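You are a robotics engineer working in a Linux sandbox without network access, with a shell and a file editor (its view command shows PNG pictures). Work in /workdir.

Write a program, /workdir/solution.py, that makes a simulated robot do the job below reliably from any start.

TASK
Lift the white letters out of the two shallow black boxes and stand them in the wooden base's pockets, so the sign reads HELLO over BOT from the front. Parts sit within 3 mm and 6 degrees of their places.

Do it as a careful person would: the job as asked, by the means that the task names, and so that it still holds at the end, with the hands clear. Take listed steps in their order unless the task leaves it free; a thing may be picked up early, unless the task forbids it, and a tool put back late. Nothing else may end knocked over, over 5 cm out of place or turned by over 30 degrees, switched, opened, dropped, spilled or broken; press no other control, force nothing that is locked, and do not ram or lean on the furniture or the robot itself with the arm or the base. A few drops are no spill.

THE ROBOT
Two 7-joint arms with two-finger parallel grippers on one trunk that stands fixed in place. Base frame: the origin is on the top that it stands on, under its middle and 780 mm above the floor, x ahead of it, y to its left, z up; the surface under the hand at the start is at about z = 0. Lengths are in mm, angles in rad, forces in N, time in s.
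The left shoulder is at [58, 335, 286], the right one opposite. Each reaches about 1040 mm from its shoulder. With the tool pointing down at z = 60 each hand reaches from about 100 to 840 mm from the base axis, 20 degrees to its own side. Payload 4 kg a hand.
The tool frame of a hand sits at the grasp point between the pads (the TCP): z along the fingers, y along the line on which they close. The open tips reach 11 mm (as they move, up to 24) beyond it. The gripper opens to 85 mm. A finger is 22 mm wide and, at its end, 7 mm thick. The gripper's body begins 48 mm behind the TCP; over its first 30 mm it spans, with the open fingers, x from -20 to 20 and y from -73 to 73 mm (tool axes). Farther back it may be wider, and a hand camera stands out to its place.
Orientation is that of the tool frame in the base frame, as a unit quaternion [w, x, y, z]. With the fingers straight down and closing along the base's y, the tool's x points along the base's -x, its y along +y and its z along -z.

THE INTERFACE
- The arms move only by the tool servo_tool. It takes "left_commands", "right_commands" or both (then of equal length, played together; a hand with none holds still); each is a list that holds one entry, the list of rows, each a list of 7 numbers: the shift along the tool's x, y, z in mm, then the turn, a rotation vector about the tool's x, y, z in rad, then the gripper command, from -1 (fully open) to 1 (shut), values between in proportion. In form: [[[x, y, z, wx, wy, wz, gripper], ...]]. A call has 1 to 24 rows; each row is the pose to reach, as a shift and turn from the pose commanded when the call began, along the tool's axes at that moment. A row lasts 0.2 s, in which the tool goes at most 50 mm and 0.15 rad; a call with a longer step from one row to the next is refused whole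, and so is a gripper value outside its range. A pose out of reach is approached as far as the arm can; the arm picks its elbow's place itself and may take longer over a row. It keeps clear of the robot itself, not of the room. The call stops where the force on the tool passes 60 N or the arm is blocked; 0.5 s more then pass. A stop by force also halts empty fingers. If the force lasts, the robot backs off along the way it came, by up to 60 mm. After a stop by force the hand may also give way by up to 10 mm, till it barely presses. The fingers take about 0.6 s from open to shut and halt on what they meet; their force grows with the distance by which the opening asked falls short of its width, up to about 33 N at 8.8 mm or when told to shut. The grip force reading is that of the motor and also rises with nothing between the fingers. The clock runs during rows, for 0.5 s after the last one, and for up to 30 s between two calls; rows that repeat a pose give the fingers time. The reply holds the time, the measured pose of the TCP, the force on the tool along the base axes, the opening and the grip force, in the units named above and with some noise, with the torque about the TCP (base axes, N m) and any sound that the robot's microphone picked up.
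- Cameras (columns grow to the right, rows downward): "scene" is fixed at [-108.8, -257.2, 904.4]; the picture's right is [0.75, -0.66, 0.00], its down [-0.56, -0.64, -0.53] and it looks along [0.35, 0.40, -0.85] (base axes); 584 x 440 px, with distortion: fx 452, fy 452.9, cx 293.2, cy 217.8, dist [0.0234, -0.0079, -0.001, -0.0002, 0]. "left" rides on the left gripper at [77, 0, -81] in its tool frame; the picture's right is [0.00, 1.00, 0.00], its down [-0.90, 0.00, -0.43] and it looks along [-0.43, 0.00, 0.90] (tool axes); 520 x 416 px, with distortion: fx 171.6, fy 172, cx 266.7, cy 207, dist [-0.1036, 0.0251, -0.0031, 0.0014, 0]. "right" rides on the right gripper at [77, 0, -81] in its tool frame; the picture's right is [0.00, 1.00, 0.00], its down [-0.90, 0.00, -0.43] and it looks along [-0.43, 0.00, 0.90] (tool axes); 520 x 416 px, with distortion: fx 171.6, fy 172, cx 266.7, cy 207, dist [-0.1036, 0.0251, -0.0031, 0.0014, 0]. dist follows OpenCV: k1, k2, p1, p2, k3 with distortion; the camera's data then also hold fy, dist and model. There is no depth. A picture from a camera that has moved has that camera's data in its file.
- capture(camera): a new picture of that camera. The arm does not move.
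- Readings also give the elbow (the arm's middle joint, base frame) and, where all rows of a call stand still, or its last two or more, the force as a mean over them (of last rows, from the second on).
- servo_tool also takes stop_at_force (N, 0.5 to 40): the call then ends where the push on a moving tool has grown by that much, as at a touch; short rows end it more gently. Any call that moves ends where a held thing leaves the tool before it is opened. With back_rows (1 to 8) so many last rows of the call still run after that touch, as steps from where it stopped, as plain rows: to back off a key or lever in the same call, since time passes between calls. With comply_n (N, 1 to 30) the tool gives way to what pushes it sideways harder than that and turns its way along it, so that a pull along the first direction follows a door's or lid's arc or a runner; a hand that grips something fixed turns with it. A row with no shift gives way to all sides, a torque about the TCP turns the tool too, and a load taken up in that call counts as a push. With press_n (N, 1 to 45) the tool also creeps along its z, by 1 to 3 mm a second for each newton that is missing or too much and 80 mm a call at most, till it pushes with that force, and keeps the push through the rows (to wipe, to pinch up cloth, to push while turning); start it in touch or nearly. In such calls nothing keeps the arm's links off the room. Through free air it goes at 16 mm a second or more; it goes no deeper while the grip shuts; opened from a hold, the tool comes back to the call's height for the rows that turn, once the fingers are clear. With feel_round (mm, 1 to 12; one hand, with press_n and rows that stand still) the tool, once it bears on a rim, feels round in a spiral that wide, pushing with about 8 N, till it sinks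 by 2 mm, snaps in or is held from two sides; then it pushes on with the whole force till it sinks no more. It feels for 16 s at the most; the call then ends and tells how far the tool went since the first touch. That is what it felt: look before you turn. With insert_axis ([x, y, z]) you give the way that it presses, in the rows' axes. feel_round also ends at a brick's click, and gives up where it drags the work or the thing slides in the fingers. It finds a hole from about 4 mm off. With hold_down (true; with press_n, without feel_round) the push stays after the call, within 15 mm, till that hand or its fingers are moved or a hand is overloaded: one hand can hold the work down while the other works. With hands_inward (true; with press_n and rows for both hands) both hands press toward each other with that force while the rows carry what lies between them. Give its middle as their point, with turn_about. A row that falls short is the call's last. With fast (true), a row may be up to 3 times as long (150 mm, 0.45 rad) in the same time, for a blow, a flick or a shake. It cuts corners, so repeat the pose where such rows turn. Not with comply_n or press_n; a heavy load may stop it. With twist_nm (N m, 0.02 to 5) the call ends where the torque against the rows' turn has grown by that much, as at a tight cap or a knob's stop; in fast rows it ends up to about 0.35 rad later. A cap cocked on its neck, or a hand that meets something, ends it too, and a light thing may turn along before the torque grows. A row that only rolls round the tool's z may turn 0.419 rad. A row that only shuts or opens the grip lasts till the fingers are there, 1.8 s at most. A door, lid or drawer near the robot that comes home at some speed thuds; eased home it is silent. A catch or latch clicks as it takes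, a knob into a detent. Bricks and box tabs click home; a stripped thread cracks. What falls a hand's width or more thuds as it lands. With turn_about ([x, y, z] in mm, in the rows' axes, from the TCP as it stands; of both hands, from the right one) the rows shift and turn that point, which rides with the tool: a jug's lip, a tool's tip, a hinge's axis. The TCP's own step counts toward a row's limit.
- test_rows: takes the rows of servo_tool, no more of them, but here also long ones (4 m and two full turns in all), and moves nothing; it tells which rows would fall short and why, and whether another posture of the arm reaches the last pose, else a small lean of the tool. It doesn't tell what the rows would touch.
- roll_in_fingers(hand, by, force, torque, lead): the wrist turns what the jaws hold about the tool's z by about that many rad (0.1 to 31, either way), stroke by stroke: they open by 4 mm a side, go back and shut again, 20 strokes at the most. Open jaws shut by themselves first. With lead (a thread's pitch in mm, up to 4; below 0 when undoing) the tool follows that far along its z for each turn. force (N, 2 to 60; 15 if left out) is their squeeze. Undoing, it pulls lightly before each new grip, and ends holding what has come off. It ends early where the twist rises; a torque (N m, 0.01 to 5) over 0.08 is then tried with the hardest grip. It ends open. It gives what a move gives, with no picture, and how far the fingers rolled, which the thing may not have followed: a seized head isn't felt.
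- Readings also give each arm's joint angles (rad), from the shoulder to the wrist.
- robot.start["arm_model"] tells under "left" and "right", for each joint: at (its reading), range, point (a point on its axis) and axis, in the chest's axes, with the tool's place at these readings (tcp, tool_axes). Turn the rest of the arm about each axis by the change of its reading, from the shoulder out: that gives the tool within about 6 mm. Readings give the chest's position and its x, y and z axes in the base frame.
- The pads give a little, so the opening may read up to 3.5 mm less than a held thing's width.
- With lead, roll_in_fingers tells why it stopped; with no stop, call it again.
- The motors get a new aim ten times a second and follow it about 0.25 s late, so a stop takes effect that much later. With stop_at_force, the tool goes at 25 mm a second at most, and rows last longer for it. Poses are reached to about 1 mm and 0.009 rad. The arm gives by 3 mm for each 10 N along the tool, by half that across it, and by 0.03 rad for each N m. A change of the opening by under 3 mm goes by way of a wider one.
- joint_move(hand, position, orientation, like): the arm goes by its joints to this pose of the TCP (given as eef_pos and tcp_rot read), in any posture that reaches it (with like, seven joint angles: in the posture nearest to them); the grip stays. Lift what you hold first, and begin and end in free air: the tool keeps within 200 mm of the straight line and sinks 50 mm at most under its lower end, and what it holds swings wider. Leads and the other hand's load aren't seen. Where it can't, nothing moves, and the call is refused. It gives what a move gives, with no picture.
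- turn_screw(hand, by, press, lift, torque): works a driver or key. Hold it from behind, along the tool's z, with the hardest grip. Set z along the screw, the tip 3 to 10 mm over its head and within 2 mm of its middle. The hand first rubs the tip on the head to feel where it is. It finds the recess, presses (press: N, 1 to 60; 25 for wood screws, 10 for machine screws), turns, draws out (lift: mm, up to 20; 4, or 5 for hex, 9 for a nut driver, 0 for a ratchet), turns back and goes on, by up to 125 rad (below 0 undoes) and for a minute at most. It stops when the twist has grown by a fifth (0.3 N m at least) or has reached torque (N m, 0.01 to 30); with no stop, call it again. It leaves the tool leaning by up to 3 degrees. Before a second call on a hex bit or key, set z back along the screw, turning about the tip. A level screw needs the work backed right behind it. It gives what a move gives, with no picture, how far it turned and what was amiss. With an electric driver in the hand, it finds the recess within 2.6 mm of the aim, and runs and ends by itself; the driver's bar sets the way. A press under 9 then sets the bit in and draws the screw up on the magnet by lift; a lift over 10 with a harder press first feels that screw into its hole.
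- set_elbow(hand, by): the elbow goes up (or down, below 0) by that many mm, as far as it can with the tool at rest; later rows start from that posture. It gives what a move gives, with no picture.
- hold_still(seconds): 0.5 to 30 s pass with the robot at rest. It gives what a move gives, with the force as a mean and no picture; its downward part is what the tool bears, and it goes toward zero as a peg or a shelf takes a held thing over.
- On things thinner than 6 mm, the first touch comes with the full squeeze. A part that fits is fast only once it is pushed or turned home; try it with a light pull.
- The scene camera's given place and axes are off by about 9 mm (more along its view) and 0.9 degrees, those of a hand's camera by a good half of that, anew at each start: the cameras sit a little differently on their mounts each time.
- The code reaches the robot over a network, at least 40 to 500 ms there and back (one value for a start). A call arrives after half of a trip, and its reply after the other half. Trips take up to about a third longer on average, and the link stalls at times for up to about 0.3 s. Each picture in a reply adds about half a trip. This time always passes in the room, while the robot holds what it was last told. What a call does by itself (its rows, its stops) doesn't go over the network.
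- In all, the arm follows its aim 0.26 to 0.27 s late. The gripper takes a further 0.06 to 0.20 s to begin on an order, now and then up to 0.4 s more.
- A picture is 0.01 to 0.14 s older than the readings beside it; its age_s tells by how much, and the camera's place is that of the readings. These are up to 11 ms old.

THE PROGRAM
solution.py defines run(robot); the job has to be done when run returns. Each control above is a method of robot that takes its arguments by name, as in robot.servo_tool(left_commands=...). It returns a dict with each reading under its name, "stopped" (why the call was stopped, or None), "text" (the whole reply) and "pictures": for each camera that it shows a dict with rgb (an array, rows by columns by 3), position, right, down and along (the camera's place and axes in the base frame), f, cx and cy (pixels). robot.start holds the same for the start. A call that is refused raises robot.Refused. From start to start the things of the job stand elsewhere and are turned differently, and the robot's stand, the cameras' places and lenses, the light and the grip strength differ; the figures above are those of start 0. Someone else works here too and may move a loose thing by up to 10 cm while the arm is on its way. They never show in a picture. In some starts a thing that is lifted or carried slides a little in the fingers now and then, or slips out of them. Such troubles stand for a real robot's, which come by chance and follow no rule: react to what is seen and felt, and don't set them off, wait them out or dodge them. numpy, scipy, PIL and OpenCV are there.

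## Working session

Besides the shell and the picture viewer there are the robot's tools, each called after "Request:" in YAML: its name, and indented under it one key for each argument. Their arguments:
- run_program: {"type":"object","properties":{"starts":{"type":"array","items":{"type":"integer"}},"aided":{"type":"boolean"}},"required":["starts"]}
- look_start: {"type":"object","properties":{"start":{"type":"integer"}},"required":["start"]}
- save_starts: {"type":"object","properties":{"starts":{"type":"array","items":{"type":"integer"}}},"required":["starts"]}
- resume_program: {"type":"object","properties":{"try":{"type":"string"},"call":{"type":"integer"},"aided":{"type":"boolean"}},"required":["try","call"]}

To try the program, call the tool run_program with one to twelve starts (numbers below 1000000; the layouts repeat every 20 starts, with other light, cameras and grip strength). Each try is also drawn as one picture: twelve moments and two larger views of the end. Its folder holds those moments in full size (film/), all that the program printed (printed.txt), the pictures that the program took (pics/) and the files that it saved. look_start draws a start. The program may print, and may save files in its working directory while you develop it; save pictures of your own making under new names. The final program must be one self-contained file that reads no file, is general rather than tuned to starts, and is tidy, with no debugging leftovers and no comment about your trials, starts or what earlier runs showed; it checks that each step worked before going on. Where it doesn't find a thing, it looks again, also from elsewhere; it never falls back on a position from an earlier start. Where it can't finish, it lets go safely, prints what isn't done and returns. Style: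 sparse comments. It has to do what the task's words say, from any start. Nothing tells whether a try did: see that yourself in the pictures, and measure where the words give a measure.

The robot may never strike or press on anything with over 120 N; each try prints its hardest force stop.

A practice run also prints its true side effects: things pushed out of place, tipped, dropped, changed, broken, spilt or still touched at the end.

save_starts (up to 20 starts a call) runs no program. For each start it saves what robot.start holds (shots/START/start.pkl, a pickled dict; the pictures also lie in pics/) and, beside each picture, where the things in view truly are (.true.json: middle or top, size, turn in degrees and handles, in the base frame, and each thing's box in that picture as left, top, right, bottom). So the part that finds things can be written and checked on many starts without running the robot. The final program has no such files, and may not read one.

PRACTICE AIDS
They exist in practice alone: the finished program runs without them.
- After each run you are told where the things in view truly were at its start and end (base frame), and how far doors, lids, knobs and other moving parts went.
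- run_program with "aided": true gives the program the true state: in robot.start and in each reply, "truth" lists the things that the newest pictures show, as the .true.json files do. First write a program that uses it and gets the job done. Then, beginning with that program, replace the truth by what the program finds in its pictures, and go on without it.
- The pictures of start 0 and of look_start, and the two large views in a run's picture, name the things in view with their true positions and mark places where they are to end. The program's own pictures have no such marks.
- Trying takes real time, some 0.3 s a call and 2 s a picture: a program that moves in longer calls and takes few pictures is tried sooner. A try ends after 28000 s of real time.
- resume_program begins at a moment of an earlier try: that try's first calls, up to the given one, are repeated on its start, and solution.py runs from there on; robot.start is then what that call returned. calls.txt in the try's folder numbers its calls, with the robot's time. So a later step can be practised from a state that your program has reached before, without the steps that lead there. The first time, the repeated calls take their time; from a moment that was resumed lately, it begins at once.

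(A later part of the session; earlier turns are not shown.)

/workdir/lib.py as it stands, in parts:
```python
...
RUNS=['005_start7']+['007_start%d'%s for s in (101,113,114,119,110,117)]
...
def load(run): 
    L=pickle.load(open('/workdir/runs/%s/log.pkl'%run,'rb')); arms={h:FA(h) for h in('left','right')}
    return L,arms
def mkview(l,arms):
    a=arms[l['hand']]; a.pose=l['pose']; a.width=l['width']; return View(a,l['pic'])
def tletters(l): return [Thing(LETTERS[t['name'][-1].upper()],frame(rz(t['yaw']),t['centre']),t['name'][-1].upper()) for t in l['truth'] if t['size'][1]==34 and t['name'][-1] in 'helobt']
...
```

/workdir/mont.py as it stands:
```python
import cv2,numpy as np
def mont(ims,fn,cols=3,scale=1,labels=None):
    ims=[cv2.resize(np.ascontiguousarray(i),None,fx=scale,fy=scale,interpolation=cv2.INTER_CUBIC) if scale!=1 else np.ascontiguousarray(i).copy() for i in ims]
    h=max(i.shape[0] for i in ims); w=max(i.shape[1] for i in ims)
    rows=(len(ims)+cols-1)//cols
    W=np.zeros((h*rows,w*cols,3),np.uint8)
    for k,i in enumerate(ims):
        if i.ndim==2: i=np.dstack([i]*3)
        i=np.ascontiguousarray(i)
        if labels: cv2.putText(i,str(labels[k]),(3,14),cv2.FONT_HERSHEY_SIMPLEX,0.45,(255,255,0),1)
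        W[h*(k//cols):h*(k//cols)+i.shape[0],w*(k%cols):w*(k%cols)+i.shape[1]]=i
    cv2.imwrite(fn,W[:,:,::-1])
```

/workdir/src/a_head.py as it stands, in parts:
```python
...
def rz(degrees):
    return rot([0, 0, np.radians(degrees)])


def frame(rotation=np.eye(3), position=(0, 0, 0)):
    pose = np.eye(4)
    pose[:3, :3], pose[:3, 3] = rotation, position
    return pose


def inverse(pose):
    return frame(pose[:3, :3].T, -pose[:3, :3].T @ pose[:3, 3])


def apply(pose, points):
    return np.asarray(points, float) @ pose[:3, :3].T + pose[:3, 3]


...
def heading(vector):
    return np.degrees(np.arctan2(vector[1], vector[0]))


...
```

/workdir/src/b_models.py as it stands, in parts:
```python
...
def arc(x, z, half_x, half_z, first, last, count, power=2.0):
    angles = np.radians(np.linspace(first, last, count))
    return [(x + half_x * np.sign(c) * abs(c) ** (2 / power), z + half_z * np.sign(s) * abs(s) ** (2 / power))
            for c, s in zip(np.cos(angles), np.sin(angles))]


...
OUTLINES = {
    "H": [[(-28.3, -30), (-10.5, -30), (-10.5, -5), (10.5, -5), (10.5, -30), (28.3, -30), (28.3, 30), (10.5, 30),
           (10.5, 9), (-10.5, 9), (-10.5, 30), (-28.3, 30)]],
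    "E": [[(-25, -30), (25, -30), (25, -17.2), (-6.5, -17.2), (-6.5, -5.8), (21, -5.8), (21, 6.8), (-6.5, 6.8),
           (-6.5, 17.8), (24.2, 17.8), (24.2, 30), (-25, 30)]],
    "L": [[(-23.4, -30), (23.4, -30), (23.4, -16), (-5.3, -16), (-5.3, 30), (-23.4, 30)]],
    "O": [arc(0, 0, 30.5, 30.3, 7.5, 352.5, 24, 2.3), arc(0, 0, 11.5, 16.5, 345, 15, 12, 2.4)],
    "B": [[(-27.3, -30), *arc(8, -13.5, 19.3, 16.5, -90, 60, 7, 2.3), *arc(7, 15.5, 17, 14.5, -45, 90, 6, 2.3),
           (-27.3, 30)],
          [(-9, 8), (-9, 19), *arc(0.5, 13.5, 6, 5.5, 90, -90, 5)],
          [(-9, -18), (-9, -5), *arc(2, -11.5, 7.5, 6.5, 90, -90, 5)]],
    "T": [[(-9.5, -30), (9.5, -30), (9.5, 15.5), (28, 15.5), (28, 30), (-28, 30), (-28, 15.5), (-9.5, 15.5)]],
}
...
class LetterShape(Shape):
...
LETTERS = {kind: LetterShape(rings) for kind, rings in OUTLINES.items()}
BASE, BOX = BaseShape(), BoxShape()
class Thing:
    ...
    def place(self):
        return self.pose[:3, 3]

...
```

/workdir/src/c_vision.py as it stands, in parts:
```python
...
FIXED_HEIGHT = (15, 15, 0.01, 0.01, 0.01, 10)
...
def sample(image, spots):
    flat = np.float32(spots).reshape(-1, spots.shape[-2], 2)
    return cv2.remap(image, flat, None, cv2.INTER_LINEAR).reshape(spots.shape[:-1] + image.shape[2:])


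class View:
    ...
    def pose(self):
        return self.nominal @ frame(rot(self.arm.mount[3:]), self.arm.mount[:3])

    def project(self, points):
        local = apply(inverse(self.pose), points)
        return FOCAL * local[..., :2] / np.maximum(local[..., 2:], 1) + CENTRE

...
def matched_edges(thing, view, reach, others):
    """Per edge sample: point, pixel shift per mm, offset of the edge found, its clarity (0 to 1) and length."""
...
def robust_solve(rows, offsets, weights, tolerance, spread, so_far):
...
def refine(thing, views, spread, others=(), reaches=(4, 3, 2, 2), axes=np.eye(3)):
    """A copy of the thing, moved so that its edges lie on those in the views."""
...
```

View /workdir/v/a.png

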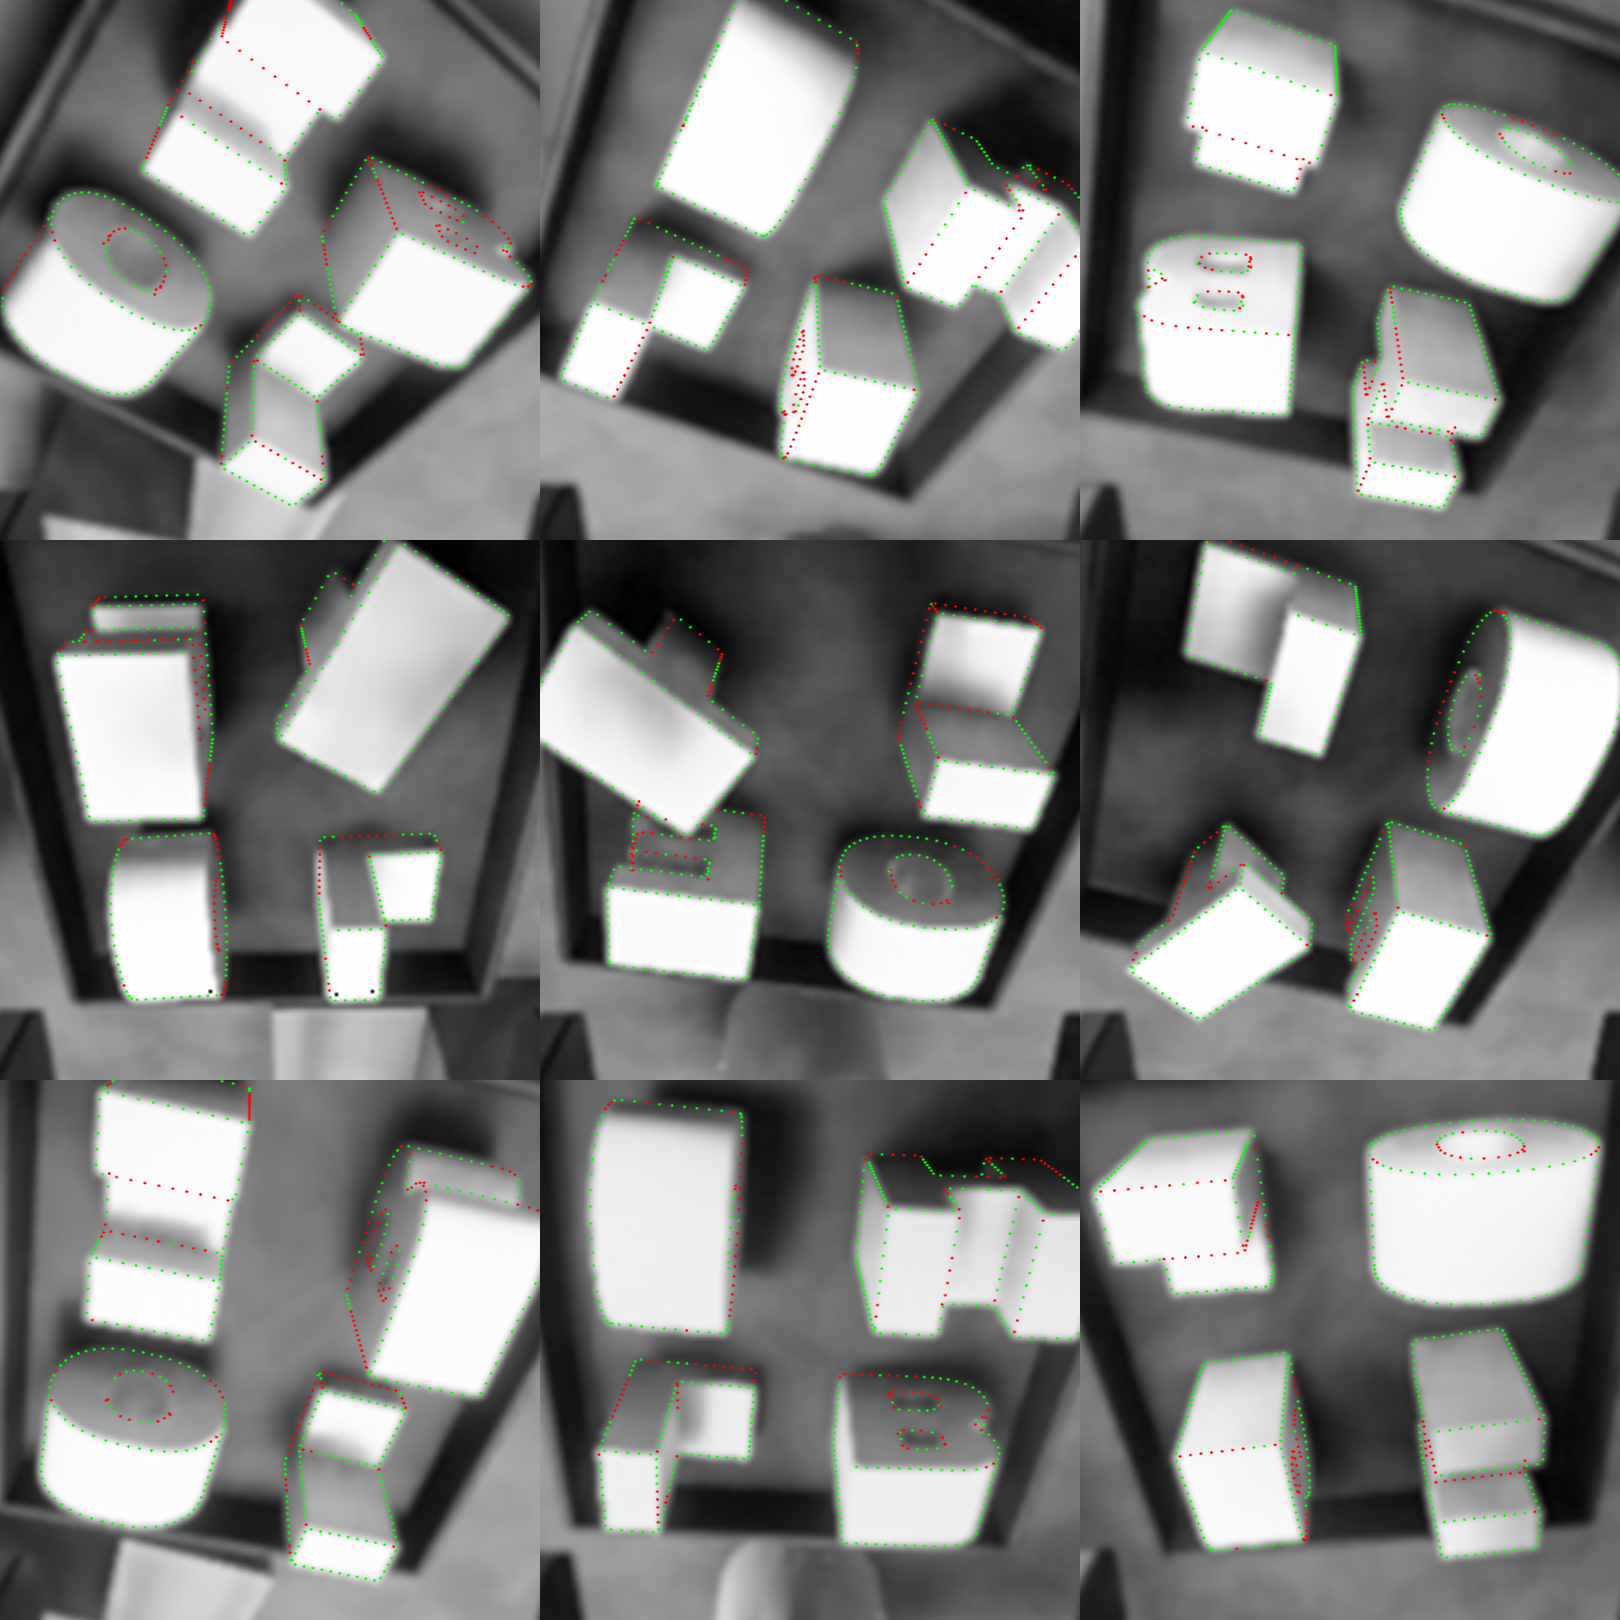

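```bash
cd /workdir && cat > t4.py <<'E'
from lib import *
M=pickle.load(open('mounts.pkl','rb'))
OUT={k:[np.array(r,float) for r in v] for k,v in OUTLINES.items()}
D=[]
for run in RUNS:
    L,arms=load(run)
    for h in arms: arms[h].mount=M[run][0][h]
    for h in ('right','left'):
        ls=[l for l in L if l['tag']=='box' and l['hand']==h]; V=[mkview(l,arms) for l in ls]
        T=[t for t in tletters(ls[-1]) if np.linalg.norm(t.place[:2]-V[0].tool[:2,3])<170]; D.append((V,T))
    ls=[l for l in L if l['tag']=='end']
    if ls:
        T=[t for t,x in zip(tletters(ls[-1]),[x for x in ls[-1]['truth'] if x['size'][1]==34]) if x['tilt']==0 and t.place[2] in(100,46) and (t.kind!='O' or 1)]; D.append(([mkview(l,arms) for l in ls],T))
for it in range(5):
    acc={k:[] for k in OUT}
    for V,T in D:
        for t in T: t.shape=LETTERS[t.kind]
        for t in T:
            o=[x for x in T if x is not t]; t.pose=refine(t,V,(5,5,.3,.3,.3,5),o,reaches=(2,2)).pose
            vs=np.vstack(OUT[t.kind]); nx=np.concatenate([np.roll(np.arange(len(r)),-1)+sum(map(len,OUT[t.kind][:i])) for i,r in enumerate(OUT[t.kind])])
            for v in V:
                pts,sh,off,cl,ln=matched_edges(t,v,2,o)
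                if not len(pts): continue
                loc=apply(inverse(t.pose),pts); shl=sh@t.pose[:3,:3]; d=vs[nx]-vs
                u=(((loc[:,None,::2]-vs)*d).sum(2)/(d*d).sum(1)).clip(0,1); e=np.linalg.norm(loc[:,None,::2]-vs-u[...,None]*d,axis=2).argmin(1); r=np.arange(len(e)); u=u[r,e]
                rows=np.zeros((len(e),2*len(vs)+1))
                for c,cc in((0,0),(1,2)): rows[r,2*e+c]+=shl[:,cc]*(1-u); rows[r,2*nx[e]+c]+=shl[:,cc]*u
                rows[:,-1]=shl[:,1]*np.where(abs(loc[:,1])>16.9,np.sign(loc[:,1]),0)
                acc[t.kind].append((rows,off,cl*ln/4))
    for k in OUT:
        rows,off,w=map(np.concatenate,zip(*acc[k])); n=rows.shape[1]
        s=robust_solve(rows,off,w/10,.6,np.full(n,.6),np.zeros(n)); i=0
        for r in OUT[k]: r+=s[i:i+2*len(r)].reshape(-1,2); i+=2*len(r)
        LETTERS[k]=LetterShape([r.tolist() for r in OUT[k]])
        if it==4: print(k,'thick',round(s[-1],2),np.median(np.abs(off[w>.5])).round(2),[np.round(r,1).tolist() for r in OUT[k]])
im=np.zeros((420,420*4,3),np.uint8)
for i,k in enumerate('OBHE'):
    for r,c in [(r,(0,255,0)) for r in OUT[k]]+[(np.array(r),(255,80,80)) for r in OUTLINES[k]]: cv2.polylines(im,[np.int32(r*[6,-6]+[210+420*i,210])],True,c,1,cv2.LINE_AA)
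mont([im],'v/a.png',cols=1)
# boxes
for run in RUNS:
    L,arms=load(run)
    for h in arms: arms[h].mount=M[run][0][h]
    for h in ('right','left'):
        ls=[l for l in L if l['tag']=='box' and l['hand']==h]; V=[mkview(l,arms) for l in ls]
        b=min((t for l in ls for t in l['truth'] if t['name']=='shallow letter box'),key=lambda t:np.linalg.norm(t['centre'][:2]-V[0].tool[:2,3]))
        t=Thing(BOX,frame(rz(b['yaw']),[*b['centre'][:2],0])); f=refine(t,V,FIXED_HEIGHT,reaches=(6,4,3,2))
        res=[[],[]]
        for v in V:
            pts,sh,off,cl,ln=matched_edges(f,v,4,()); loc=apply(inverse(f.pose),pts); shl=sh@f.pose[:3,:3]
            for a in(0,1):
                m=(abs(loc[:,a])>93.9)&(cl>.5); res[a]+=list(off[m]/shl[m,a]*np.sign(loc[m,a]))
        print(run[-3:],apply(inverse(t.pose),f.place),round(heading(f.pose[:3,0])-b['yaw'],1),round(f.match,2),np.median(res[0]).round(1),np.median(res[1]).round(1),np.std(res[0]).round(1))
E
python3 t4.py
```

```text
H thick 0.11 0.3 [[[-28.2, -29.9], [-10.6, -29.8], [-10.3, -5.5], [10.4, -5.4], [10.6, -29.8], [28.1, -29.9], [28.6, 30.0], [10.2, 29.9], [10.6, 8.5], [-10.5, 8.8], [-10.3, 29.8], [-28.6, 30.0]]]
E thick 0.16 0.31 [[[-24.5, -29.1], [24.7, -29.5], [25.2, -17.4], [-6.5, -17.4], [-6.6, -5.7], [20.7, -5.5], [21.0, 6.7], [-6.6, 7.1], [-6.7, 17.8], [24.1, 17.6], [24.2, 30.0], [-25.0, 30.0]]]
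L thick 0.08 0.31 [[[-23.6, -28.6], [21.7, -28.8], [23.7, -15.8], [-5.2, -16.2], [-4.9, 29.6], [-23.8, 29.6]]]
O thick 0.13 0.27 [[[30.2, 5.2], [28.7, 13.3], [25.2, 19.9], [19.8, 24.8], [13.3, 28.5], [5.2, 29.8], [-5.2, 29.7], [-13.3, 28.5], [-19.7, 24.7], [-25.3, 19.8], [-28.7, 13.4], [-30.6, 5.3], [-30.2, -5.2], [-28.7, -13.3], [-25.2, -19.8], [-19.7, -24.7], [-13.2, -28.1], [-5.1, -29.5], [5.1, -29.5], [13.2, -28.1], [19.7, -24.7], [24.9, -19.7], [28.4, -13.1], [30.3, -5.2]], [[11.5, -5.4], [8.8, -12.5], [3.8, -16.4], [-3.8, -16.4], [-8.7, -12.4], [-11.3, -5.3], [-11.2, 5.3], [-8.5, 12.3], [-3.7, 16.0], [3.7, 16.0], [8.5, 12.2], [11.2, 5.3]]]
B thick 0.16 0.3 [[[-26.9, -29.8], [8.0, -29.8], [17.1, -28.5], [23.2, -24.6], [27.0, -18.6], [27.5, -9.8], [24.3, -3.2], [18.3, 1.2], [19.5, 4.8], [22.7, 10.4], [22.9, 18.4], [20.8, 24.0], [15.4, 28.3], [7.0, 30.2], [-27.0, 30.0]], [[-9.0, 8.1], [-9.0, 18.9], [0.5, 18.9], [4.7, 17.4], [6.4, 13.5], [4.7, 9.6], [0.5, 8.1]], [[-9.0, -18.1], [-9.0, -4.9], [2.0, -4.8], [7.4, -6.8], [9.6, -11.5], [7.3, -16.1], [2.0, -18.1]]]
T thick 0.05 0.26 [[[-10.0, -29.7], [10.4, -30.0], [10.0, 15.5], [27.7, 15.4], [28.1, 29.9], [-28.0, 30.5], [-27.9, 15.1], [-10.1, 15.4]]]
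rt7 [-1.14 -1.49 -0.  ] -0.1 0.38 -1.0 -0.8 2.4
rt7 [-1.62 -1.5  -0.  ] 0.2 0.45 -0.0 -0.9 2.0
101 [-0.38  4.97 -0.  ] 0.5 0.29 -2.9 -0.6 2.2
101 [-0.97 -2.57 -0.  ] 0.4 0.44 -0.2 -0.9 2.1
113 [-1.32 -2.34 -0.  ] -0.1 0.35 -2.2 -0.1 2.7
113 [ 0.38  5.64 -0.  ] -0.3 0.41 -0.1 -0.2 2.9
114 [-0.16 -1.83  0.  ] 0.1 0.46 -0.0 -0.4 2.3
114 [-0.53  3.79 -0.  ] -0.0 0.34 -0.0 -0.7 2.0
119 [-3.29  1.84 -0.  ] -0.2 0.32 -0.9 -2.5 2.8
119 [ 1.73 -1.18 -0.  ] 1.1 0.36 -0.8 -2.5 2.8
110 [ 1.67  6.27 -0.  ] -0.9 0.45 -1.1 0.1 2.7
110 [-0.17  5.84  0.  ] -0.5 0.57 -0.7 -0.0 2.7
117 [-0.73  2.73 -0.  ] 0.5 0.3 -1.3 -0.9 2.1
117 [-1.42 -2.59 -0.  ] 0.0 0.48 -0.0 -0.6 2.1
```

View /workdir/v/a.png

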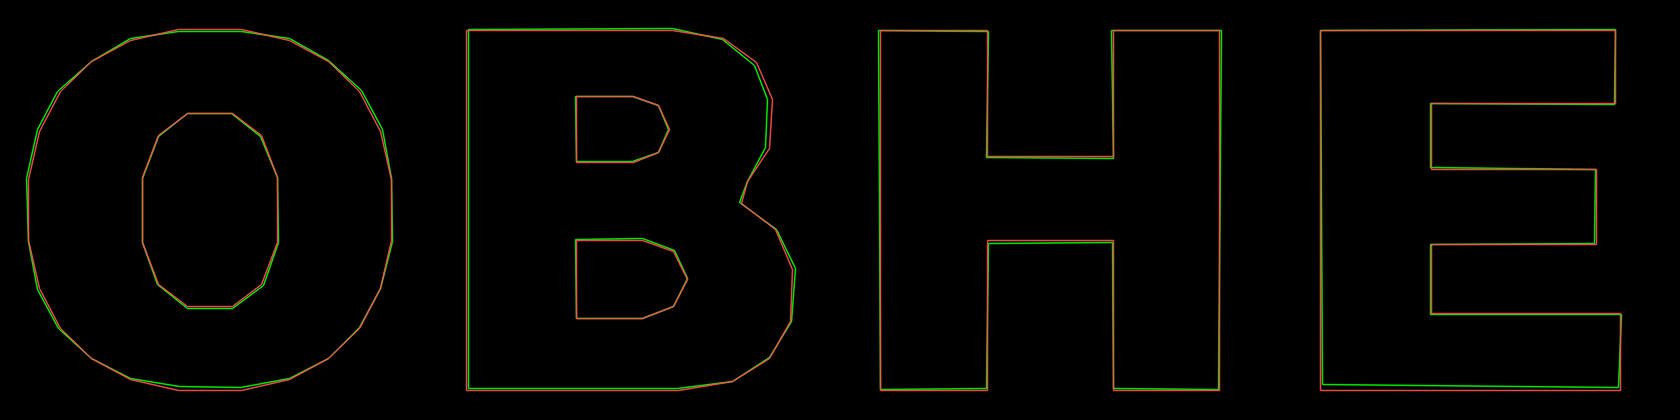

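```bash
cd /workdir && python3 - <<'E'
s=open('src/b_models.py').read()
s=s.replace("(-10.5, -5), (10.5, -5)","(-10.5, -5.4), (10.5, -5.4)").replace("(10.5, 9), (-10.5, 9)","(10.5, 8.7), (-10.5, 8.7)")
s=s.replace("[(-9.5, -30), (9.5, -30), (9.5, 15.5), (28, 15.5), (28, 30), (-28, 30), (-28, 15.5), (-9.5, 15.5)]","[(-10, -30), (10, -30), (10, 15.4), (28, 15.4), (28, 30), (-28, 30), (-28, 15.4), (-10, 15.4)]")
s=s.replace("arc(0, 0, 30.5, 30.3, 7.5, 352.5, 24, 2.3)","arc(0, 0, 30.6, 30.1, 7.5, 352.5, 24, 2.35)")
s=s.replace("[[(-27.3, -30), *arc(8, -13.5, 19.3, 16.5, -90, 60, 7, 2.3), *arc(7, 15.5, 17, 14.5, -45, 90, 6, 2.3),\n           (-27.3, 30)]","[[(-27.2, -30), *arc(8, -13.5, 19.5, 16.5, -90, 60, 7, 2.3), *arc(7, 15.5, 16.2, 14.5, -45, 90, 6, 2.3),\n           (-27.2, 30)]")
open('src/b_models.py','w').write(s)
E
cat > t5.py <<'E'
from lib import *
M=pickle.load(open('mounts.pkl','rb')); ims=[]
for run,h in ((RUNS[1],'right'),(RUNS[4],'right'),(RUNS[5],'left')):
    L,arms=load(run)
    for hh in arms: arms[hh].mount=M[run][0][hh]
    ls=[l for l in L if l['tag']=='box' and l['hand']==h]; V=[mkview(l,arms) for l in ls]
    b=min((t for l in ls for t in l['truth'] if t['name']=='shallow letter box'),key=lambda t:np.linalg.norm(t['centre'][:2]-V[0].tool[:2,3]))
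    P=frame(rz(b['yaw']),[*b['centre'][:2],0]); g=np.arange(-125,125,.5); X=apply(P,np.dstack([*np.meshgrid(g,-g),np.full((500,500),66)]))
    for v in V:
        im=np.dstack([np.uint8((sample(v.grey,v.project(X))/255).clip(0,1)**.5*255)]*3)
        for x in(-95,95):
            for y in np.arange(-92.5,93,18.5): im[int(250-2*y),250+2*x]=(0,255,0); im[int(250-2*x*92.5/95),int(250+2*y)]=(0,255,0)
        c=apply(inverse(P),v.pose[:3,3]); cv2.circle(im,(int(250+2*c[0]),int(250-2*c[1])),5,(255,0,0),-1)
        ims.append(im)
mont(ims,'v/a.png',cols=3)
E
python3 t5.py
```

```text
(no output)
```

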